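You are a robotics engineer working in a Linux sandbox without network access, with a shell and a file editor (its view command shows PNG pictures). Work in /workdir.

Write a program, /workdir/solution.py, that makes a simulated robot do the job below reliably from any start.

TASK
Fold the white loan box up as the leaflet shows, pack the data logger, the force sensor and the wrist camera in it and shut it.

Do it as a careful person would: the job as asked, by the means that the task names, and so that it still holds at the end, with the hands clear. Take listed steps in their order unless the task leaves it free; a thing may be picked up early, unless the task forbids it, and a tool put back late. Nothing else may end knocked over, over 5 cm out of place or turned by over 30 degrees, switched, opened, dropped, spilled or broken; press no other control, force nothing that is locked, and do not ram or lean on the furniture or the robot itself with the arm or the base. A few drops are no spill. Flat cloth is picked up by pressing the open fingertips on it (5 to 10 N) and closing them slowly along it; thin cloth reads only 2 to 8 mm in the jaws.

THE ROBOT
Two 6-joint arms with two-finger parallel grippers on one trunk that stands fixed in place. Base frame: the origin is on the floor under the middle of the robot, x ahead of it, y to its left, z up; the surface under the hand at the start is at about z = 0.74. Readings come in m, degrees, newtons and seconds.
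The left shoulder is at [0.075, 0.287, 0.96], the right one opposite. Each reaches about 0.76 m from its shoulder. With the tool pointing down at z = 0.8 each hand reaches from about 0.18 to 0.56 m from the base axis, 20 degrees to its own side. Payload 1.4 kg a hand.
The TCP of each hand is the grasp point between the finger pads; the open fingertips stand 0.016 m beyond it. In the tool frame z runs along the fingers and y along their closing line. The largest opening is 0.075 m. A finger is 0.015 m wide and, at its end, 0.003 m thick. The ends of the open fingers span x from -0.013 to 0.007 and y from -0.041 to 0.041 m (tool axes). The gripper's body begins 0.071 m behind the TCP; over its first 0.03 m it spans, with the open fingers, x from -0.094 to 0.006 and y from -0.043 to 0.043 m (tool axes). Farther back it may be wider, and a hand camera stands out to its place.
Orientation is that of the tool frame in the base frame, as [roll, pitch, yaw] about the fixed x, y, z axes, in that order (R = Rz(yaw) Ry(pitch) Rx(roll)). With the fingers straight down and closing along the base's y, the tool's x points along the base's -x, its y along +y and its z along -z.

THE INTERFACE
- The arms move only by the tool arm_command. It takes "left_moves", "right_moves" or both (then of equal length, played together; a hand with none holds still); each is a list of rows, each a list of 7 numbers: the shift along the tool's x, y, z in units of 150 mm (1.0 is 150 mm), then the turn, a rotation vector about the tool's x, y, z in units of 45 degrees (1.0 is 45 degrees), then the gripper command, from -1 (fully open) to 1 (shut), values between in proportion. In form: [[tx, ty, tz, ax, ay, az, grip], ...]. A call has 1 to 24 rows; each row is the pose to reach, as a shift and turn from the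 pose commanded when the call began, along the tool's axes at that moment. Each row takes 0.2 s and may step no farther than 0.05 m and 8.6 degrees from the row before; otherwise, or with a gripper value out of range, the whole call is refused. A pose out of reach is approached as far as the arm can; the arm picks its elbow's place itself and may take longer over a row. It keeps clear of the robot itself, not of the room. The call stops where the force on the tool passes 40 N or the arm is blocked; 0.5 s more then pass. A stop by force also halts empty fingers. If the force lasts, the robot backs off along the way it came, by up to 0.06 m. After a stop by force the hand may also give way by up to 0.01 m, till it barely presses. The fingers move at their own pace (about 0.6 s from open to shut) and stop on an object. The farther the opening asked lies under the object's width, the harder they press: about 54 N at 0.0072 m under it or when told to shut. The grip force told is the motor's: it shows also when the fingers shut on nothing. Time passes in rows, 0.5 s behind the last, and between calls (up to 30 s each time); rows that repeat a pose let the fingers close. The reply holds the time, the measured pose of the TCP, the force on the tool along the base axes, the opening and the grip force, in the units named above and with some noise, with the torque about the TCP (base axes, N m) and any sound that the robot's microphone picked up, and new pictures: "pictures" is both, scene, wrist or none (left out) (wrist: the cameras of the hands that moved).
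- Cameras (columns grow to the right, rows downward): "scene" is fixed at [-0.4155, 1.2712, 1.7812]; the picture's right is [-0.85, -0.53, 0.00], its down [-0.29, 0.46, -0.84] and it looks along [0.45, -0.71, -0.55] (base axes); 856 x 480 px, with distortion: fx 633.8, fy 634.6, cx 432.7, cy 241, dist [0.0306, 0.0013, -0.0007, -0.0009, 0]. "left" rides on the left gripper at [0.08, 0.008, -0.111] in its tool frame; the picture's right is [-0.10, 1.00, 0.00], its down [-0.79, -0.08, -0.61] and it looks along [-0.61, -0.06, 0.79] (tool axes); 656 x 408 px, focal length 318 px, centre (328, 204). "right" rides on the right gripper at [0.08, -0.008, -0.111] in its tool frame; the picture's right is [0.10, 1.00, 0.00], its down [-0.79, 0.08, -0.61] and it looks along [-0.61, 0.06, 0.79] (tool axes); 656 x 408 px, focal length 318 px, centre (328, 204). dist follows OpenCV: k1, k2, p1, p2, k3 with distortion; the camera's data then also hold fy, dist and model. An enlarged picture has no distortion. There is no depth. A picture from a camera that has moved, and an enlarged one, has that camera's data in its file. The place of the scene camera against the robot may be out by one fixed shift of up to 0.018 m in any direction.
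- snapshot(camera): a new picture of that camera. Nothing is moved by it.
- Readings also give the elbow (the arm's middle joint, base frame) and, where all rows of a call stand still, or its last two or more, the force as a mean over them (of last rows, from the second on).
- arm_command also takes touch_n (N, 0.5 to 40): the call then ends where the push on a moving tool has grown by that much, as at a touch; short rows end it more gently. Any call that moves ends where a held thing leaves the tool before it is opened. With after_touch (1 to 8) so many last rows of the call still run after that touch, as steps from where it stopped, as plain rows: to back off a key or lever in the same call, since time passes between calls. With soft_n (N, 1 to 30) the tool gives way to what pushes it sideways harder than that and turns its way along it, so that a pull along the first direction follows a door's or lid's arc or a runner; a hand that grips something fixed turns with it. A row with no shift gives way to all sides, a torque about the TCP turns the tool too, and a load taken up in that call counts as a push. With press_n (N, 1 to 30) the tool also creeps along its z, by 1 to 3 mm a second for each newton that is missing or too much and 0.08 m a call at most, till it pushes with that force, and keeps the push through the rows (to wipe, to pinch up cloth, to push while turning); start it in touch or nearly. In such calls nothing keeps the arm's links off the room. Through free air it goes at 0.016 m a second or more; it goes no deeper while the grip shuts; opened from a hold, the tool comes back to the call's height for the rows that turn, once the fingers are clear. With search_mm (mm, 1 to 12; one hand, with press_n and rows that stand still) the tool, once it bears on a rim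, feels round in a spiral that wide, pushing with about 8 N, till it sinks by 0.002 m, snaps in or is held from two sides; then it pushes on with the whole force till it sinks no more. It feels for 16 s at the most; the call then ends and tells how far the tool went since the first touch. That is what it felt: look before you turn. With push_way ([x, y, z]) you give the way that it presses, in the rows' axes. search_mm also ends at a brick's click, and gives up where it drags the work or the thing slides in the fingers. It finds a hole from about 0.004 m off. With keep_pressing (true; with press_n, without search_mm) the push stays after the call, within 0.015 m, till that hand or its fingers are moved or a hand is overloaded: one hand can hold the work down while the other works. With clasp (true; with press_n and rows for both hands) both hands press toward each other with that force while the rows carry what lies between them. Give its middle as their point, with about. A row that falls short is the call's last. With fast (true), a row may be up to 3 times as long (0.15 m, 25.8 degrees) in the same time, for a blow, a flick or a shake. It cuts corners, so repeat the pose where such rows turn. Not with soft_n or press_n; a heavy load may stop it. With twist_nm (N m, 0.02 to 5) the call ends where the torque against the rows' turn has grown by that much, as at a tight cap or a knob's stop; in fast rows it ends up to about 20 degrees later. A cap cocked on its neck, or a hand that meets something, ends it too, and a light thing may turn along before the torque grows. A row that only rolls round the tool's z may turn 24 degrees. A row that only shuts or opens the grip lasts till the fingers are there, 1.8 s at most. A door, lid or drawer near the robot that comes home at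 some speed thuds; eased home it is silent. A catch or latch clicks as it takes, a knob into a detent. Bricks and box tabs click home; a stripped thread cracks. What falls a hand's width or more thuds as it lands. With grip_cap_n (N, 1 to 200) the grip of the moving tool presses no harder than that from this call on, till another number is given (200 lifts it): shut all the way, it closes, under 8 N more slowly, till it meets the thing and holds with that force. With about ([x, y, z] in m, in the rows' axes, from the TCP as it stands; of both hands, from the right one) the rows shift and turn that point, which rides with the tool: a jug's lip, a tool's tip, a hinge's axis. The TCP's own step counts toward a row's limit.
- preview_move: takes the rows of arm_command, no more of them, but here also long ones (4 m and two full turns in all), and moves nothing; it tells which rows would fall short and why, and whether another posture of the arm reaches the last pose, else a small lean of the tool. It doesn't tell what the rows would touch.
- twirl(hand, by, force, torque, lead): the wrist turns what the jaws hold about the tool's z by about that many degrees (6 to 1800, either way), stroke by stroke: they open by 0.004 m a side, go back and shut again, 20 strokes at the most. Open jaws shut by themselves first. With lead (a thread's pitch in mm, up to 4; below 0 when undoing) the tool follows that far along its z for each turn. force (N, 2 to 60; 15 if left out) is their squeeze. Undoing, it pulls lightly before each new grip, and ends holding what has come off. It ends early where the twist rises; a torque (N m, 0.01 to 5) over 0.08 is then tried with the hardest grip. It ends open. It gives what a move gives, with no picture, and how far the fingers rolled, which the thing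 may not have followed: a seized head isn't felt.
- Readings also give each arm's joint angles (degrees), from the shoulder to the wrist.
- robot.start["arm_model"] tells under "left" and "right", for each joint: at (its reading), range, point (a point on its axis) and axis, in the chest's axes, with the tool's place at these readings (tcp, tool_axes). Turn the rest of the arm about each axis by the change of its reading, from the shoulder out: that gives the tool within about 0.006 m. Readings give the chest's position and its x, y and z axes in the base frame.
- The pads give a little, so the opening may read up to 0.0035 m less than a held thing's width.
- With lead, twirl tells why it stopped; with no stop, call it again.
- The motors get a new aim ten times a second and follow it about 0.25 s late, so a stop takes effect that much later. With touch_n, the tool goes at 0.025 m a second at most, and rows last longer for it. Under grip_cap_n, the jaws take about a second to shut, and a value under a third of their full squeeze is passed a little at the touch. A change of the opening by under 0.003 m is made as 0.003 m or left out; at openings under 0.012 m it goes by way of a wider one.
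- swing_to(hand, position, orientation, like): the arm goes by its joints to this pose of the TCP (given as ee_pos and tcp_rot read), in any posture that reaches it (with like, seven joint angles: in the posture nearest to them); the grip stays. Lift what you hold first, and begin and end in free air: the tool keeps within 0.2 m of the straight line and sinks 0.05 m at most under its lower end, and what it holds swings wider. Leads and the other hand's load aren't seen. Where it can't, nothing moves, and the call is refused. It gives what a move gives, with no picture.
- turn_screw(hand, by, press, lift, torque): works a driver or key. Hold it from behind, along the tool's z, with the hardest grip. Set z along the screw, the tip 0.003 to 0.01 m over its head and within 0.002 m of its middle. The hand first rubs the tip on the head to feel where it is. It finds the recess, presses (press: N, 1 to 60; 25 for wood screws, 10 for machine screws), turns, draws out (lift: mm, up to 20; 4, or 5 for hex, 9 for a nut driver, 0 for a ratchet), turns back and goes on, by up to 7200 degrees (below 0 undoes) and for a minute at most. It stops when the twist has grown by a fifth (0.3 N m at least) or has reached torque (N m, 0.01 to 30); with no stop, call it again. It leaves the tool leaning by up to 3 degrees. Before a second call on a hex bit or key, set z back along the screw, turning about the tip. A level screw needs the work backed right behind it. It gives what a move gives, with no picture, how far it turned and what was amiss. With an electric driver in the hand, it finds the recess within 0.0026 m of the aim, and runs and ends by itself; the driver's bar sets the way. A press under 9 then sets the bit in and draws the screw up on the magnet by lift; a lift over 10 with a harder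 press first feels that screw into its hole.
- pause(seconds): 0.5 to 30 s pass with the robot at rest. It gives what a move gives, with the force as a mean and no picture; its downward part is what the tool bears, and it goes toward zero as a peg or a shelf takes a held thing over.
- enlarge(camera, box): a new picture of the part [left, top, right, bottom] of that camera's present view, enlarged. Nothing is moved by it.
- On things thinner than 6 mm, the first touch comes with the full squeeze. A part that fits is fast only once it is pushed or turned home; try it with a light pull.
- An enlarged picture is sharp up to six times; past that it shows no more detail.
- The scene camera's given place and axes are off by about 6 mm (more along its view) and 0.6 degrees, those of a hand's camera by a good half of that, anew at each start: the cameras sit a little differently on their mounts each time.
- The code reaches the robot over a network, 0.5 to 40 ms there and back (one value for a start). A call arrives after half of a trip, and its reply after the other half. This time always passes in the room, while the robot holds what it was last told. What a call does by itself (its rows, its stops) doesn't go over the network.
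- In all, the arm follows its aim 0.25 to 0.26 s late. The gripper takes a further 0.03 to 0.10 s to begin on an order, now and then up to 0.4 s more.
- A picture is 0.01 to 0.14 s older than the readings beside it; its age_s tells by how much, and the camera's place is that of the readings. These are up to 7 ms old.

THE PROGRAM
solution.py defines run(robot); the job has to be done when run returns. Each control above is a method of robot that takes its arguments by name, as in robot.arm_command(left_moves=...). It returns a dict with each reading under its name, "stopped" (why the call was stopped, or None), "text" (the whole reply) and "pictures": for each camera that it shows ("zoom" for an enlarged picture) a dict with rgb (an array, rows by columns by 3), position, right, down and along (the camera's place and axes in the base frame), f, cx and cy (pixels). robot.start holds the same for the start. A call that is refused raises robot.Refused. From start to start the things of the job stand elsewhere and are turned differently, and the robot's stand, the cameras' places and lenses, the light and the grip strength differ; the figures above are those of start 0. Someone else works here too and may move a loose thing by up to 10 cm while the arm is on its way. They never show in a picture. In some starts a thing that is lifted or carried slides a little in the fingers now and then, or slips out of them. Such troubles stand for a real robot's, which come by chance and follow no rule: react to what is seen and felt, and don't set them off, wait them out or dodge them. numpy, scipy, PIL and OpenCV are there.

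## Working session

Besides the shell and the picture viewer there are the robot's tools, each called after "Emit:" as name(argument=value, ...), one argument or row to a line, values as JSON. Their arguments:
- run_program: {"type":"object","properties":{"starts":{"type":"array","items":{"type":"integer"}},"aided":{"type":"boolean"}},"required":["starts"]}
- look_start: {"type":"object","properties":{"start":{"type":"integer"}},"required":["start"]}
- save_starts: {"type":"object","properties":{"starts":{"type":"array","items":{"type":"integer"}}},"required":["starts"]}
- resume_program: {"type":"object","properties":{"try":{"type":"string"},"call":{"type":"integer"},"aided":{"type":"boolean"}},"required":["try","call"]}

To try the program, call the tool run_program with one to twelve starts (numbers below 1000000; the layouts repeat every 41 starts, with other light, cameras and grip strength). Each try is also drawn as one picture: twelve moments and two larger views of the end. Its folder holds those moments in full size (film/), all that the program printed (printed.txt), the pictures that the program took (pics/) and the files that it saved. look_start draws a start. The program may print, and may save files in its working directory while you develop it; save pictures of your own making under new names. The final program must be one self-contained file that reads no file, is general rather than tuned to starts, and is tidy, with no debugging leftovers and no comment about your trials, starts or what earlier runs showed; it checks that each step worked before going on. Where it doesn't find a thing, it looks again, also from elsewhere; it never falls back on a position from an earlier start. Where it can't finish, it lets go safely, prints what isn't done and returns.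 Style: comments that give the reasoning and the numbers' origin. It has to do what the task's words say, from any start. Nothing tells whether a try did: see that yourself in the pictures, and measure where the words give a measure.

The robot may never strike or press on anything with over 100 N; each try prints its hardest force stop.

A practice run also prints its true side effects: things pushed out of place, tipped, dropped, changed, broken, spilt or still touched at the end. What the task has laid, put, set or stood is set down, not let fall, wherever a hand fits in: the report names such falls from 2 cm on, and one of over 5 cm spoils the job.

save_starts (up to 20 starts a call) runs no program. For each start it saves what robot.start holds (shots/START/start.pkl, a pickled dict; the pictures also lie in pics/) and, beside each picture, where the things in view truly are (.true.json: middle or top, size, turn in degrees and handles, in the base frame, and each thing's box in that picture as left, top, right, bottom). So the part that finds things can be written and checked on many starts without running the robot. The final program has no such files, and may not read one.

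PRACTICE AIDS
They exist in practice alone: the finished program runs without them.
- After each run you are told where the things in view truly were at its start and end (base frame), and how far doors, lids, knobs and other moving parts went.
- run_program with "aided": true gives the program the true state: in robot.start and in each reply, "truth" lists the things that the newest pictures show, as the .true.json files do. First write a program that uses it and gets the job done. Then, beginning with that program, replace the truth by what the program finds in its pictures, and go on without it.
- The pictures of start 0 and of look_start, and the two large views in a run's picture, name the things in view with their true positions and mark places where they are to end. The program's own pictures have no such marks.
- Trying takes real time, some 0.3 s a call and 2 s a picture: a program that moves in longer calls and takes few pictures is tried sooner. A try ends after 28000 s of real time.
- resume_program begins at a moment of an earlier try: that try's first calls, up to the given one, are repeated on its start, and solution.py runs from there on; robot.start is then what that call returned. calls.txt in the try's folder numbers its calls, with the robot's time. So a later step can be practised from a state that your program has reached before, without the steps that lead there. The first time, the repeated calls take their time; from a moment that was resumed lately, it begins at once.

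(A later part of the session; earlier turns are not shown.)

```bash
cd /workdir && ls && wc -l src/*.py && ls runs 2>/dev/null | tail -20
```

```text
__pycache__
dev
pics
runs
shots
solution.py
src
src_071
src_076
src_082
src_089
start0
   72 src/a_head.py
  213 src/b_arm.py
  109 src/c_rig.py
   69 src/d_model.py
  171 src/e_view.py
   97 src/f_find.py
  211 src/g_bench.py
  142 src/h_items.py
  591 src/i_fold.py
 1675 total
082_start308
082_start309
083_start300
083_start307
083_start308
084_start300
085_start300
086_start300
087_start307
088_start300
089_start148
089_start167
089_start194
089_start197
089_start200
089_start205
089_start208
089_start240
089_start300
089_start307
```

```bash
cd /workdir && cat src/a_head.py src/b_arm.py
```

```text
"""Fold the loan box, pack the three instruments and shut it.

Lengths are in mm, angles in degrees (joints in radians) and forces in N.
"World" is the robot's base frame with z counted from the table top.
"""
import re
from functools import partial

import cv2
import numpy as np
from scipy.spatial.transform import Rotation

TABLE = np.array([0.0, 0.0, 740.0])  # the table top in the base frame, from the task
X, Y, Z = np.eye(3)


class Trouble(Exception):
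    """A step did not work as planned."""


def vec(*values):
    return np.array(values, float)


def cs(degrees):
    return np.cos(np.radians(degrees)), np.sin(np.radians(degrees))


def norm(v):
    return float(np.linalg.norm(v))


def wrap(degrees, period=360.0):
    return (degrees + period / 2) % period - period / 2


def expm(rotvec):
    return cv2.Rodrigues(np.array(rotvec, float))[0]


def logm(R):
    return Rotation.from_matrix(R).as_rotvec()


def turn(axis, degrees):
    return expm(np.radians(degrees) * axis)


def stance(azimuth, lean_x=0.0, lean_y=0.0):
    """Fingers down, camera side toward `azimuth`, the hand's body leaning along x and y."""
    return expm(np.radians([-lean_y, lean_x, 0])) @ turn(Z, azimuth) @ np.diag([1.0, -1, -1])


class Frame:
    """An origin and axes in the world."""

    def __init__(self, origin, R):
        self.origin, self.R, self.yaw = origin, R, np.degrees(np.arctan2(R[1, 0], R[0, 0]))

    def world(self, p):
        return np.asarray(p, float) @ self.R.T + self.origin

    def local(self, p):
        return (np.asarray(p, float) - self.origin) @ self.R


def spot(x, y, yaw=0.0):
    """A frame that lies on the table."""
    return Frame(vec(x, y, 0), turn(Z, yaw))


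WORLD = spot(0, 0)


# ---------------------------------------------------------------- arms

# Link sizes and joint ranges as robot.start["arm_model"] gives them.
SHOULDER_OUT, UPPER_ARM, FOREARM, ELBOW_RISE, WRIST_LINK = 20.0, 264.0, 245.0, 60.0, 74.0
TIP = vec(44, 0, 182.2)  # the fingertips from the wrist's centre, in tool axes
TIP_PAST_TCP = 16.0
RANGE = np.radians([[-148, -88, 2, -88, 2, -118], [173, 118, 164, 88, 178, 118]])
OPEN = 75.0
# The camera's and the open gripper's outer corners, from the tip. The trunk's shelf fills x and z below SHELF.
HAND_CORNERS = np.array([(x, side * y, z) for x, y, z in ((102, 20, -138), (6, 63, -90), (-94, 63, -90))
                         for side in (-1, 1)])
SHELF = 153.0
# The joints are springs: N mm per radian, from how far they yield to a measured force.
STIFFNESS = vec(80, 80, 80, 10, 10, 10) * 1000
# Friction stops a joint short of its aim, by this many degrees plus, at shoulder and elbow,
# a share per mm that the wrist overhangs them. Each start refines it (Arm.learn_friction).
FRICTION = vec(0.31, 0.15, 0.25, 0.7, 0.7, 0.6)
FRICTION_PER_MM = vec(0, 0.0029, 0.0021, 0, 0, 0)


class Arm:
    """Kinematics, calibration and queued rows of one arm.

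    Poses are those of the point between the fingertips. The left arm is the right one's mirror image.
    """

    def __init__(self, name, shoulder):
        self.name, self.shoulder = name, shoulder
        self.side = 1 if name == "left" else -1
        self.mirror = np.diag([1.0, -self.side, 1])
        self.frame = WORLD  # the frame in which moves are given
        self.friction_scale = np.ones(6)
        self.gap, self.rows = OPEN, []
        self.lost = True  # the motors' aim is unknown at first, and after a stop
        self.calibrate(np.zeros(18))

    def calibrate(self, errors):
        """Joint offsets (6), then shift and tilt of the arm's foot (6) and of its camera (6)."""
        self.errors, self.tilt = errors, expm(errors[9:12])

    def chain(self, q):
        """Nominal tip place and tool axes, and a point on and the direction of each joint's axis."""
        swing = expm(q[0] * Z)
        fore = swing @ expm((q[1] + q[2] - np.pi / 2) * Y)
        pitch = fore @ expm(q[3] * Y)
        hand = pitch @ expm((np.pi / 2 - q[4]) * Z)
        R = hand @ expm(q[5] * X) @ [[0, 0, 1], [0, 1, 0], [-1, 0, 0]]
        points = np.cumsum([0 * X, SHOULDER_OUT * swing[:, 0],
                            UPPER_ARM * swing @ [np.sin(q[1]), 0, np.cos(q[1])],
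                            fore @ [FOREARM, 0, ELBOW_RISE], WRIST_LINK * pitch[:, 0], 0 * X], 0)
        axes = np.array([Z, swing[:, 1], swing[:, 1], swing[:, 1], -pitch[:, 2], hand[:, 0]])
        points, R = points @ self.mirror + self.shoulder, self.mirror @ R @ self.mirror
        return points[5] + R @ TIP, R, points, -self.side * axes @ self.mirror

    def solve(self, p, R):
        """Nominal joint angles for a tip pose, and by how many mm the arm could stretch further."""
        wrist = self.mirror @ (p - R @ TIP - self.shoulder)
        q0 = np.arctan2(wrist[1], wrist[0])
        tool = expm(-q0 * Z) @ self.mirror @ R @ self.mirror
        q4, pitch = np.arccos(np.clip(tool[1, 2], -1, 1)), np.arctan2(-tool[2, 2], tool[0, 2])
        out = np.hypot(*wrist[:2]) - SHOULDER_OUT - WRIST_LINK * np.cos(pitch)
        up = wrist[2] + WRIST_LINK * np.sin(pitch)
        span, fore = np.hypot(out, up), np.hypot(FOREARM, ELBOW_RISE)
        q1 = np.arctan2(out, up) - np.arccos(
            np.clip((UPPER_ARM ** 2 + span ** 2 - fore ** 2) / (2 * UPPER_ARM * span), -1, 1))
        slope = np.arctan2(UPPER_ARM * np.cos(q1) - up, out - UPPER_ARM * np.sin(q1))
        slope += np.arctan2(ELBOW_RISE, FOREARM)
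        x = expm((q4 - np.pi / 2) * Z) @ expm(-pitch * Y) @ tool[:, 0]
        q = vec(q0, q1, slope - q1 + np.pi / 2, pitch - slope, q4, np.arctan2(x[1], -x[2]))
        return q, UPPER_ARM + fore - span

    def pose(self, q):
        """Where the tip truly is when the joints read q."""
        p, R = self.chain(q + self.errors[:6])[:2]
        return self.shoulder + self.tilt @ (p - self.shoulder) + self.errors[6:9], self.tilt @ R

    def joints(self, p, R):
        """The readings that truly put the tip at a world pose, and the room left, in degrees or mm."""
        p = self.shoulder + self.tilt.T @ (p - self.errors[6:9] - self.shoulder)
        q, stretch = self.solve(p, self.tilt.T @ R)
        q = q - self.errors[:6]
        return q, min(stretch, np.degrees(np.minimum(q - RANGE[0], RANGE[1] - q)).min())

    def read(self, reply):
        """Take the joint angles from the pose readings, which are finer than those of the joints."""
        R = Rotation.from_euler("xyz", reply[self.name + "_tcp_rot"], degrees=True).as_matrix()
        p = 1000 * np.array(reply[self.name + "_ee_pos"]) - TABLE + TIP_PAST_TCP * R[:, 2]
        self.measured = self.solve(p, R)[0]
        self.opening = 1000 * reply[self.name + "_opening"]
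        self.force = np.array(reply[self.name + "_contact_force"])

    def tip(self):
        """The measured tip, in the arm's present frame."""
        return self.frame.local(self.pose(self.measured)[0])

    def goal(self):
        """The pose that the queued rows lead to, in the arm's present frame."""
        p, R = self.pose(self.q)
        return self.frame.local(p), self.frame.R.T @ R

    def reaches(self, p, R, inward=60):
        """Whether a pose leaves the joints room, and keeps the arm off the trunk and the hand off its shelf."""
        hand = Frame(self.frame.world(p), self.frame.R @ R)
        q, room = self.joints(hand.origin, hand.R)
        x, _, z = hand.world(HAND_CORNERS).T
        return room > 5 and q[0] < np.radians(inward) and np.all(np.maximum(x, z) > SHELF + 15)

    def leaning(self, p, R):
        """R, leant toward the shoulder as far as it takes to reach p."""
        axis = np.cross(Z, self.frame.local(self.shoulder) - p)
        stances = [turn(axis / norm(axis), lean) @ R for lean in range(0, 61, 3)]
        return next((leant for leant in stances if self.reaches(p, leant, 70)), R)

    def restart(self, aim):
        """Drop what is queued and plan on from the motors' present aim."""
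        self.q = self.aim = self.sent = aim
        self.slack, self.push, self.rows = np.zeros(6), np.zeros(3), []

    def accept(self):
        """Plan on from where the tip has got to, such as a surface that it has met."""
        self.q, self.slack = self.measured, np.zeros(6)

    def give(self, way):
        """By how many mm the tip yields to each newton along a direction."""
        p, _, points, axes = self.chain(self.q)
        return np.sum((np.cross(axes, p - points) @ self.frame.R @ way) ** 2 / STIFFNESS) / norm(way) ** 2

    def friction(self, q):
        points = self.chain(q)[2]
        overhang = np.linalg.norm((points[5] - points)[:, :2], axis=1)
        return np.radians(FRICTION + FRICTION_PER_MM * overhang) * self.friction_scale

    def learn_friction(self):
        """After a free move, joints that were dragged to the end show how far they trail."""
        expected = self.friction(self.q)
        ratio = (self.sent - self.measured) * np.sign(self.slack) / expected
        dragged = np.abs(self.slack) > 0.99 * expected
        self.friction_scale[dragged] *= np.clip(ratio[dragged], 0.5, 2) ** 0.25

    def queue(self, q, gap, push):
        """Aim past q by what friction holds back and by what makes the tip push as asked."""
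        _, _, points, axes = chain = self.chain(q)
        limit = self.friction(q)
        # The lead swings over eight times as fast as the joint turns back, so it stalls little.
        self.slack = np.clip(self.slack + 8 * (q - self.q), -limit, limit)
        aim = np.clip(q + self.slack + np.cross(axes, chain[0] - points) @ push / STIFFNESS, *RANGE)
        self.rows += self.bridge(self.aim, aim, gap, q)
        self.q, self.aim, self.gap, self.push = q, aim, gap, push

    def bridge(self, start, aim, *rest):
        """Rows from one aim to the next, each within arm_command's 50 mm and 8.6 degrees."""
        (p0, R0), (p1, R1) = self.chain(start)[:2], self.chain(aim)[:2]
        count = int(max(norm(p1 - p0) / 45, np.degrees(norm(logm(R1 @ R0.T))) / 8.2)) + 1
        return [(start + (aim - start) * (i + 1) / count, *rest) for i in range(count)]

    def resume(self, rows):
        """A stop has put the motors' aim to about where the arm is: go on from there with these rows."""
        self.sent, rows = self.measured, rows or [(self.aim, self.gap, self.q)]
        self.rows = self.bridge(self.sent, *rows[0]) + rows[1:]

    def to(self, p=None, R=None, gap=None, push=None, step=12.0, swing=False):
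        """Queue a move of `step` mm a row: straight, or joint by joint. What is left out stays."""
        (p0, R0), q0, gap0, push0 = self.pose(self.q), self.q, self.gap, self.push
        p = p0 if p is None else self.frame.world(p)
        R = R0 if R is None else self.frame.R @ R
        gap = gap0 if gap is None else gap
        push = push0 if push is None else self.frame.R @ push
        spin = logm(R @ R0.T)
        count = int(max(norm(p - p0) / step, np.degrees(norm(spin)) / 7, norm(push - push0) / 4)) + 1
        for t in np.arange(1, count + 1) / count:
            q, room = self.joints(p, R) if swing else self.joints(p0 + (p - p0) * t, expm(spin * t) @ R0)
            if room < -5:
                raise Trouble(f"the {self.name} hand cannot reach {p.round()}")
            if swing:  # the tip would dip on the way when the hand swings through upright
                between, axes = self.pose(q0 + (q - q0) * t)
                q = self.joints(between + max(p0[2] + (p[2] - p0[2]) * t - between[2], 0) * Z, axes)[0]
            self.queue(q, gap0 + (gap - gap0) * t, push0 + (push - push0) * t)

    def rise(self, height):
        """Queue: stop pushing, then go straight up to at least this height."""
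        self.to(push=0 * Z)
        self.to(np.maximum(self.goal()[0], (-np.inf, -np.inf, height)), step=20)

    def hover(self, p, R, gap, height):
        """Queue a way over everything lower than `height`, to above p."""
        self.rise(height)
        self.to((p[0], p[1], height), R, gap, step=35, swing=True)

    def roll(self, hinge, axis, angle, push=None):
        """Queue a turn of the whole hand about an axis through `hinge`; returns how far the joints let it go."""
        (p, R), done = self.goal(), 0.0
        for part in np.linspace(0, angle, int(abs(angle) / 4) + 2)[1:]:
            place, axes = hinge + turn(axis, part) @ (p - hinge), turn(axis, part) @ R
            if self.joints(self.frame.world(place), self.frame.R @ axes)[1] < 1.2:
                break
            self.to(place, axes, push=push, step=20)
            done = part
        return done

    def take_rows(self, count):
        """The next rows as arm_command wants them; an arm that has run out holds still."""
        rows = self.rows[:count]
        rows, self.rows = rows + rows[-1:] * (count - len(rows)), self.rows[count:]
        p0, R0 = self.chain(self.sent)[:2]
        moves = []
        for self.sent, gap, _ in rows:
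            p, R = self.chain(self.sent)[:2]
            shift = R0.T @ (p - p0 - TIP_PAST_TCP * (R[:, 2] - R0[:, 2]))
            moves.append(np.r_[shift / 150, np.degrees(logm(R0.T @ R)) / 45,
                               np.clip(1 - 2 * gap / OPEN, -1, 1)].tolist())
        return moves
```

```bash
cd /workdir && cat src/h_items.py
```

```text
# ---------------------------------------------------------------- moving the instruments

# Places in the box. They leave 15 mm along the walls for wings and flap, and room for a finger in between.
BERTHS = {"data logger": (-32, 30), "wrist camera": (-42, -29), "force sensor": (39, -6)}
GRIP_HEIGHT = 6.0


def squared(R):
    """The stance R, turned about the upright till the jaws close along y."""
    return turn(Z, 90 - np.degrees(np.arctan2(R[1, 1], R[0, 1]))) @ R


class Packer(Bench):
    """Picks the instruments up and puts them down, always with the right hand."""

    def obstacles(self, name):
        """Points on the other instruments and on the box's walls, which a finger must not come down on."""
        points = [place.world(ITEMS[other][0] * scale) for other, place in self.items.items() if other != name
                  for scale in (1, (1, 0, 1), (0, 1, 1))]
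        if self.folds:
            points.append(self.box.world(RIMS["base"][0]))
        return np.vstack(points)[:, :2]

    def grasp(self, name, berth, hovering=False):
        """The best stance to take an instrument in: square to its faces, upright, and clear of its neighbours.
        Once it hovers there, the hand should not turn far: its camera would sweep past the trunk."""
        place, period, arm = self.items[name], ITEMS[name][1], self.right
        p, obstacles, options = place.origin + GRIP_HEIGHT * Z, self.obstacles(name), []
        easiest = np.degrees(np.arctan2(*(arm.shoulder - p)[1::-1])) % 360
        for azimuth in easiest + np.arange(-105, 106, 3):
            skew = abs(wrap(azimuth - place.yaw, period)) if period > 15 else 0
            fingers = p[:2] + np.outer((-38, 38), cs(azimuth + 90))
            crowding = max(18 - np.linalg.norm(obstacles - fingers[:, None], axis=2).min(), 0)
            twist = abs(wrap(azimuth - Frame(*arm.goal()).yaw)) / 4 if hovering else abs(azimuth - easiest) / 15
            options += [(skew + 0.6 * abs(lean) + 4 * crowding + twist, azimuth, lean)
                        for lean in range(-30, 31, 5) if skew < 20]
        for _, azimuth, lean in sorted(options):
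            R = stance(azimuth) @ turn(Y, lean)  # leant about the closing line, both tips are equally low
            delivers = berth is None or abs(lean) <= 20 and arm.reaches(self.box.world((*berth, 80)),
                                                                        self.box.R @ squared(R))
            if delivers and arm.reaches(p, R, 68) and arm.reaches(p + 74 * Z, R, 68):
                return R
        return None

    def approach(self, name, berth):
        """Hover over an instrument till a look from there confirms its place: it may have been moved."""
        arm = self.right
        for _ in range(8):
            arm.frame, place = WORLD, self.items[name]
            R = self.grasp(name, berth)
            inward = (arm.shoulder - place.origin) * (1, 1, 0)
            beyond, inward = norm(inward) - 500, inward / norm(inward)
            azimuth = np.degrees(np.arctan2(inward[1], inward[0])) % 360
            if R is None:
                arm.hover(place.origin + max(beyond, 80) * inward, stance(azimuth, *15 * inward[:2]), OPEN, 100)
            else:
                arm.rise(80)
                arm.to(place.origin + 70 * Z, R, OPEN, step=35, swing=True)
            if not self.spy(name, [self.view(arm)]):
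                self.look_for(name)
            elif norm(self.items[name].origin - place.origin) < 15:
                if R is not None and self.grasp(name, berth) is not None:
                    return self.grasp(name, berth, hovering=True)
                # Too far off to grip. With its camera to the side the hand can lean further, and draw it nearer.
                top = self.items[name].origin + 20 * Z + 6 * inward
                way = [top + s * inward for s in np.arange(0, np.clip(beyond, 40, 100), 8)]
                self.drag({arm: way}, lambda _: stance(azimuth + 80), 5)
                self.items[name] = spot(*way[-1][:2], self.items[name].yaw)
        raise Trouble(f"the {name} cannot be got at")

    def take(self, name, berth=None):
        """Grip an instrument with 25 N. Returns the stance that holds it level with the camera at azimuth 180."""
        arm, R = self.right, self.approach(name, berth)
        p = self.items[name].origin + GRIP_HEIGHT * Z
        arm.to(p + 60 * Z, R, swing=True)
        arm.to(p + 22 * Z)
        self.play()
        arm.to(p, step=5)
        self.play()
        if arm.tip()[2] > GRIP_HEIGHT + 8:
            raise Trouble(f"a finger has landed on something beside the {name}")
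        self.grip(arm, name, width=(34, 58), grip_cap_n=25)
        self.taken_from = p, R
        return squared(R)

    def put(self, name, p, R, height):
        """Carry what is held no higher than need be, and open only when it stands."""
        arm = self.right
        arm.rise(height)
        arm.to((p[0], p[1], height), R, step=25, swing=True)
        self.play()
        if arm.opening < 30:
            raise Trouble(f"the {name} has slipped out")
        arm.to(p + 20 * Z)
        arm.to(p + (GRIP_HEIGHT - 1) * Z, push=-Z, step=5)
        self.play()
        if arm.tip()[2] > p[2] + GRIP_HEIGHT + 10:
            raise Trouble(f"the {name} has come down on something")
        self.items[name] = spot(*arm.frame.world(p)[:2], Frame(p, arm.frame.R @ R).yaw)
        self.release(arm, arm.opening + 12, 80)
        self.play()

    def clear_room(self):
        """The front wall and the hand that folds it need the table up to y = -220: set the instruments aside."""
        for name in ITEMS:
            if name not in self.items and not self.spy(name, self.views):
                self.look_for(name)
        arm, y = self.right, max(-320, self.right_edge + 55)
        for name in sorted(ITEMS, key=lambda name: norm(self.items[name].origin - arm.shoulder)):
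            if self.items[name].origin[1] < max(y + 15, -275) and self.items[name].origin[0] < 560:
                continue
            R = self.take(name)
            others = [place.origin for other, place in self.items.items() if other != name]
            places = [vec(x, row, 0) for x in range(self.near_edge + 55, 551, 10) for row in (y, y - 80)
                      if row >= self.right_edge + 55 and arm.reaches((x, row, 0), R) and arm.reaches((x, row, 80), R)]
            self.put(name, min(places, default=self.items[name].origin,
                               key=lambda p: abs(p[0] - 290) - p[1] - 20 * min(95, *(norm(p - o) for o in others))),
                     R, 45)

    def astray(self):
        """The instruments that a look shows outside the box, or where its wings and flap have to go."""
        self.locate()
        self.right.hover((-30, 0), stance(180), OPEN, 100)
        views = [self.view(self.right)]
        if not all([self.spy(name, views) for name in ITEMS]):  # it may be in the walls' shade, or on the table
            views += [self.look_out(*lookout) for lookout in LOOKOUTS[:3]]
        return [name for name in ITEMS if self.spy(name, views) and np.any(
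            np.abs(self.box.local(self.items[name].world(ITEMS[name][0]))[:, :2] - (0, 6)) > (75, 68))]

    def pack(self):
        for name, berth in BERTHS.items():
            if name in self.unpacked:
                self.locate()
                R = self.take(name, berth)
                self.right.frame = self.box
                self.put(name, vec(*berth, CARD), R, 72)
                self.unpacked.remove(name)
        self.unpacked = self.astray()
        if self.unpacked:
            raise Trouble(f"these are not in their places: {self.unpacked}")
```

```bash
cd /workdir && cat src/c_rig.py src/g_bench.py
```

```text
class Rig:
    """Both arms, and the calls that move them."""

    def __init__(self, robot):
        self.robot, self.clicks, self.setbacks = robot, 0, 0
        self.left, self.right = self.arms = [Arm(name, self.shoulder(name)) for name in ("left", "right")]
        self.note(robot.start)

    def shoulder(self, name):
        points = self.robot.start["arm_model"][name]["point"]
        return 1000 * (vec(*points[0][:2], points[1][2]) + self.robot.start["chest position"]) - TABLE

    def note(self, reply):
        for arm in self.arms:
            arm.read(reply)
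        self.reply = reply
        self.clicks += str(reply.get("heard")).count("click")

    def other(self, arm):
        return self.right if arm is self.left else self.left

    def regain(self, arm):
        """Make the motors' aim known, by naming one a little above the present pose."""
        position = np.array(self.reply[arm.name + "_ee_pos"]) + 0.008 * Z
        orientation = list(self.reply[arm.name + "_tcp_rot"])
        p, R = arm.chain(arm.measured)[:2]
        try:
            self.note(self.robot.swing_to(hand=arm.name, position=position.tolist(), orientation=orientation))
            arm.lost = bool(self.reply["stopped"])
        except self.robot.Refused:
            arm.lost = True
        arm.restart(arm.measured if arm.lost else arm.solve(p + 8 * Z, R)[0])

    def play(self, **options):
        """Run what both arms have queued, side by side."""
        while any(arm.rows for arm in self.arms):
            moving = [arm for arm in self.arms if arm.rows]
            count = min(24, max(len(arm.rows) for arm in moving))
            queued = {arm: arm.rows for arm in self.arms}
            moves = {arm.name + "_moves": arm.take_rows(count) for arm in moving}
            try:
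                self.note(self.robot.arm_command(**moves, **options))
                amiss = self.reply["stopped"] or "out of reach" in self.reply["text"] and "a move fell short"
            except self.robot.Refused as refusal:
                amiss = f"a move was refused ({refusal})"
            if amiss:
                self.left.lost = self.right.lost = True
                # Card that slides through half-open jaws counts as a slip, too. That is no reason to stop.
                slip = re.search(r"row (\d+) \((left|right) hand\): the held thing left", amiss)
                if not slip or getattr(self, slip[2]).gap == 0:
                    raise Trouble(amiss)
                for arm, rows in queued.items():
                    arm.resume(rows[int(slip[1]):])

    def wait(self, seconds):
        self.play()
        self.note(self.robot.pause(seconds=seconds))
        if self.reply["stopped"]:
            self.left.lost = self.right.lost = True
            raise Trouble(self.reply["stopped"])

    def press(self, arm, p, R, force):
        """Queue holding something down with the shut fingertips; they land at 20 mm a second."""
        p = vec(*p)
        R = arm.leaning(p + 50 * Z, R)
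        arm.hover(p, R, 0, max(p[2] + 30, 65))
        arm.to(p + 12 * Z, step=20)
        arm.to(p - Z, step=4)
        arm.to(push=-force * Z)

    def grip(self, arm, what, p=None, width=(0.8, 4.5), **options):
        """Shut the jaws, on the way to p, and check what they hold. One layer of card reads 2 mm."""
        self.play()
        arm.to(p, gap=0)
        self.play(**options)
        opening = np.inf
        while arm.opening < opening - 0.5:  # the gripper can start late
            opening = arm.opening
            self.wait(0.5)
        arm.accept()
        if not width[0] < arm.opening < width[1]:
            raise Trouble(f"the {what} is not in the jaws, which read {arm.opening:.1f} mm")

    def release(self, arm, gap, height):
        """Stop pushing first: a loaded tip that is let go snaps onto the table. The way up is left queued."""
        if norm(arm.push):
            arm.to(push=0 * Z)
        self.play()
        arm.to(gap=gap)
        self.play(grip_cap_n=200)
        arm.rise(height)

    def brace(self, arm):
        """Queue the holding hand to push against what `arm` does to the work; the table's friction helps."""
        holder = self.other(arm)
        holder.to(push=holder.frame.R.T @ vec(*-0.7 * arm.push[:2], holder.push[2]))

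    def insist(self, arm, way, limit):
        """Push harder along `way`, up to `limit`, till the tip lags its plan by under 4 mm."""
        for _ in range(3):
            self.play()
            lag, push = (arm.goal()[0] - arm.tip()) @ way, arm.frame.R.T @ arm.push
            if lag < 4 or push @ way > limit - 0.1:
                break
            arm.to(push=push + way * min(lag / arm.give(way), limit - push @ way))
            self.brace(arm)
        self.play()


# ---------------------------------------------------------------- knowing the bench

# Poses to calibrate in: turn of the camera toward the arm's own side, lean ahead, lean outward, height.
# The high ones pass over anything on the table, the low ones are like those used in folding.
HIGH_VIEWS = [(45, -10, 10, 200), (90, -8, 0, 190), (70, 8, -15, 150), (20, -20, -10, 200), (0, 0, 0, 180),
              (-30, -10, 25, 190)]
LOW_VIEWS = [(45, 0, 0, 150), (120, 0, 0, 90), (90, -35, 15, 100), (90, 0, 30, 80), (80, 25, 15, 90),
             (0, 15, 0, 90), (-50, 0, 10, 100), (0, -10, 45, 90)]
# From these the right camera sees all that the right hand can reach: x, y, azimuth and lean ahead.
LOOKOUTS = [(280, -300, 180, 0), (420, -200, 180, -10), (330, -150, 270, 0), (300, -150, 120, 0),
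            (400, -60, 200, -10), (430, -330, 190, -10), (300, -30, 230, 0)]


class Bench(Rig):
    """What the robot knows of the table and the things on it, and how it finds that out."""

    def __init__(self, robot):
        super().__init__(robot)
        self.views = [View(arm, robot.start["pictures"][arm.name]) for arm in self.arms]
        self.box, self.folds, self.items, self.surveys = None, {}, {}, []
        self.near_edge = self.right_edge = self.leaflet = None
        self.unpacked, self.taken_from, self.glance = list(ITEMS), None, (None, [])

    def view(self, arm):
        self.wait(0.5)  # till the arm stands quite still
        return View(arm, self.robot.snapshot(camera=arm.name)["pictures"][arm.name])

    def work_in(self, frame):
        self.left.frame = self.right.frame = frame

    def rest(self, *arms, apart=250):
        """Queue the way to where a hand is clear of the work and its camera looks at it."""
        for arm in arms:
            frame, arm.frame = arm.frame, WORLD
            arm.rise(80)
            arm.to((310, 50 + arm.side * apart, 200), stance(180 - 45 * arm.side, -12, 22 * arm.side), OPEN,
                   step=35, swing=True)
            arm.frame = frame

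    def find_blank(self):
        """Search all round for the flat blank, from further along the table if need be, and calibrate on it."""
        view = self.views[0]
        for apart in (250, 400, 100):
            sighting = Sighting(view, search([view], spot(420, 160), {}, 260, 180))
            if sighting.good and self.box is None:
                self.box = spot(*sighting.frame().origin[:2], sighting.frame().yaw)
                return self.survey(HIGH_VIEWS)
            self.box = None
            self.rest(self.right)
            self.rest(self.left, apart=apart)
            view = self.view(self.left)
        raise Trouble("the flat box is not seen")

    def survey(self, poses):
        """Calibrate both arms by looking at the flat blank from many sides."""
        views = []
        self.work_in(WORLD)
        for arm in self.arms:
            self.rest(self.other(arm), apart=380)
            self.play()
            target = self.box.world((0, 50, 0)) + 50 * arm.side * Y
            for azimuth, ahead, outward, height in poses:
                R = stance(180 - arm.side * azimuth, ahead, arm.side * outward)
                sight = R @ (-80, 0, 127)  # from the camera past the fingertips
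                p = target - sight * height / -sight[2]
                p = vec(np.clip(p[0], 280, 390), arm.side * np.clip(arm.side * p[1], 20, 450), height)
                if arm.reaches(p, R):
                    arm.to(p, R, OPEN, step=35, swing=True)
                    views.append(self.view(arm))
                    arm.learn_friction()
            self.rest(arm)
            views.append(self.view(arm))
        self.views += views
        self.calibrate_on(views)

    def calibrate_on(self, views):
        """The second round starts from the first one's result, and so lays each outline more surely."""
        for span in (80, 0):
            sightings = [Sighting(view, search([view], self.box, {}, span, span / 8)) for view in views]
            sightings = [sighting for sighting in sightings if sighting.good]
            if min(sum(sighting.view.arm is arm for sighting in sightings) for arm in self.arms) < 2:
                raise Trouble("the blank is not seen well enough to calibrate on")
            self.box = calibrate(self.arms, self.surveys + [sightings])
        self.surveys.append(sightings)

    def map_table(self):
        """Find the table's near and right edges, and the nearest thing that stands behind the work."""
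        self.views += [self.look_out(*lookout) for lookout in LOOKOUTS[:3]]
        xs, ys = np.arange(150, 700, 5), np.arange(-560, 350, 5)
        grid = np.array([[(x, y, 0) for y in ys] for x in xs])
        green = np.max([sample(view.table, view.project(grid)) for view in self.views], 0) > 0.6
        self.near_edge = xs[np.argmax(green[:, ys > -300].mean(1) > 0.3)]
        self.right_edge = ys[np.argmax(green[(xs > self.near_edge) & (xs < 560)].mean(0) > 0.7)]
        free = green | on_blank(self.box.local(grid.reshape(-1, 3)), 10).reshape(green.shape)
        behind = np.uint8(~free[xs > 440][:, ys > -60])
        taken = cv2.morphologyEx(behind, cv2.MORPH_OPEN, np.ones((11, 11)), borderValue=0)  # not the instruments
        self.leaflet = xs[xs > 440][taken.any(1)].min(initial=xs[-1])

    def look_out(self, x, y, azimuth, lean):
        self.right.frame = WORLD
        self.right.rise(80)
        self.right.to((x, y, 190), stance(azimuth, lean), OPEN, step=35, swing=True)
        return self.view(self.right)

    def spy(self, name, views):
        """Whether these views show the instrument on the table; notes its place if so."""
        matches = [(error, place) for error, place in (find_item(view, name) for view in views)
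                   # The farther from where it last was, the better it has to match.
                   if place and error + norm(place.origin - self.items.get(name, place).origin) / 300 < 4
                   and np.all(place.origin[:2] > (self.near_edge, self.right_edge))
                   and np.all(place.origin[:2] < (850, 400))]
        if matches:
            self.items[name] = min(matches, key=lambda match: match[0])[1]
        return bool(matches)

    def look_for(self, name):
        if not any(self.spy(name, [self.look_out(*lookout)]) for lookout in LOOKOUTS):
            raise Trouble(f"the {name} is not seen")

    def look_at_box(self, apart):
        """Views from both hands at rest; they serve till something moves."""
        if self.glance[0] != (self.reply["clock"], apart):
            self.rest(*self.arms, apart=apart)
            self.play()
            for arm in self.arms:
                if arm.lost or norm(arm.tip() - arm.goal()[0]) > 10:
                    self.regain(arm)
            views = [self.view(arm) for arm in self.arms]
            self.glance = (self.reply["clock"], apart), views
        for view in self.glance[1] if self.folds else ():
            view.bare = (self.near_edge + 15, self.right_edge + 15), (self.leaflet - 15, 420)
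        return self.glance[1]

    def locate(self, *shapes):
        """Take both hands off the work and measure the box anew; moves are then given in its frame.

        Returns the creases' measured angles. If one of `shapes` fits clearly better than self.folds, it counts."""
        shapes = [self.folds] + [{**self.folds, **shape} for shape in shapes if shape.items() - self.folds.items()]
        for apart, span, swing in ((250, 24, 8), (250, 130, 42), (350, 24, 8), (350, 130, 42), (350, 300, 70)):
            views = self.look_at_box(apart)
            guesses = [(search(views, self.box, folds, span, swing), folds) for folds in shapes]
            for stiff in (False, True):  # shaded faces can draw loose creases off their angles
                fits = [Fit(views, frame, folds, loose=() if stiff else list(folds)) for frame, folds in guesses]
                fit = min(fits, key=lambda fit: (fit.hits < 60, fit.against - 8 * (fit is fits[0])))
                # The pale floor and the leaflet have white edges against the table, too.
                if (fit.hits >= 60 and fit.agreement > 0.88 - 0.02 * min(self.setbacks, 4)
                        and self.near_edge < fit.frame.origin[0] < self.leaflet):
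                    angles = {name: fit.folds.get(name, 0.0) for name in PANELS}
                    self.box = spot(*fit.frame.origin[:2], fit.frame.yaw)
                    self.folds = min(shapes, key=lambda shape: sum(abs(shape.get(name, 0) - angles[name])
                                                                   for name in PANELS))
                    self.work_in(self.box)
                    return angles
        raise Trouble("the box is not seen in the shape that it should have")

    def slide_box(self, x, y, within=20):
        """Locate the box and, while it is out of place, drag it with a fingertip of each hand."""
        for drags in range(9):
            folds = self.locate()
            off = self.box.origin - (x, y, 0)
            if abs(off[0]) < within + drags and abs(off[1]) < 25 and abs(self.box.yaw) < 7:
                return folds
            # The blank sweeps the least room when it turns about v = 40.
            swing, pivot = np.clip(-self.box.yaw, -45, 45), 40 * Y
            start, end = self.box.world(pivot), vec(x, y, 0) + pivot
            way = []
            for t in np.linspace(0, 1, int(max(norm(end - start) / 8, abs(swing) / 3)) + 2):
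                R = turn(Z, self.box.yaw + t * swing)
                way.append(Frame(start + t * (end - start) - R @ pivot, R))
            # Holds on the middle line, but not so near that a hand's camera meets the robot's shelf.
            back, middle, front = (vec(np.clip(1.3 * (280 - self.box.world(v * Y)[0]), 0, 70), v, 0)
                                   for v in (150, 50, -50 if self.folds.get("front") else -115))
            if abs(swing) == 45:
                back, front = (pivot + across * way[len(way) // 2].R.T @ Y for across in (110, -110))
            holds = {self.left: back, self.right: front}
            if self.box.world(front)[1] > 130:  # too far over for the right hand
                holds = {self.left: middle}
            self.drag({arm: [frame.world(place + CARD * Z) for frame in way] for arm, place in holds.items()},
                      lambda arm: stance(180 - 40 * arm.side, 0, 15 * arm.side), 8)
            self.box = way[-1]
        raise Trouble("the box does not slide into place")

    def drag(self, ways, stance_of, force):
        """Press on something and draw it along; the pads grip at least twice as well as the table."""
        self.work_in(WORLD)
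        for arm, way in ways.items():
            farthest = max(way, key=lambda p: norm(p - arm.shoulder))
            self.press(arm, way[0], arm.leaning(farthest + 50 * Z, stance_of(arm)), force)
        self.play()
        for arm, way in ways.items():
            arm.accept()
            offset, run = arm.tip() - way[0], way[-1] - way[0]
            for p in way:
                arm.to(p + offset, push=force * (0.2 * run / max(norm(run), 20) - Z))
        self.play()
        ends = {arm: arm.goal()[0] for arm in ways}
        for _ in range(6):  # the soft arms lag behind by up to 40 mm: aim further till they have arrived
            lags = {arm: (end - arm.tip()) * (1, 1, 0) for arm, end in ends.items()}
            if max(map(norm, lags.values())) < 4:
                break
            for arm, lag in lags.items():
                push = (arm.push + lag / arm.give(lag)) * (1, 1, 0)
                arm.to(push=push * min(1, force / norm(push)) - force * Z)
            self.play()
        for arm in ways:
            arm.accept()
            arm.to(push=-force * Z)
            arm.rise(60)
        self.play()
```

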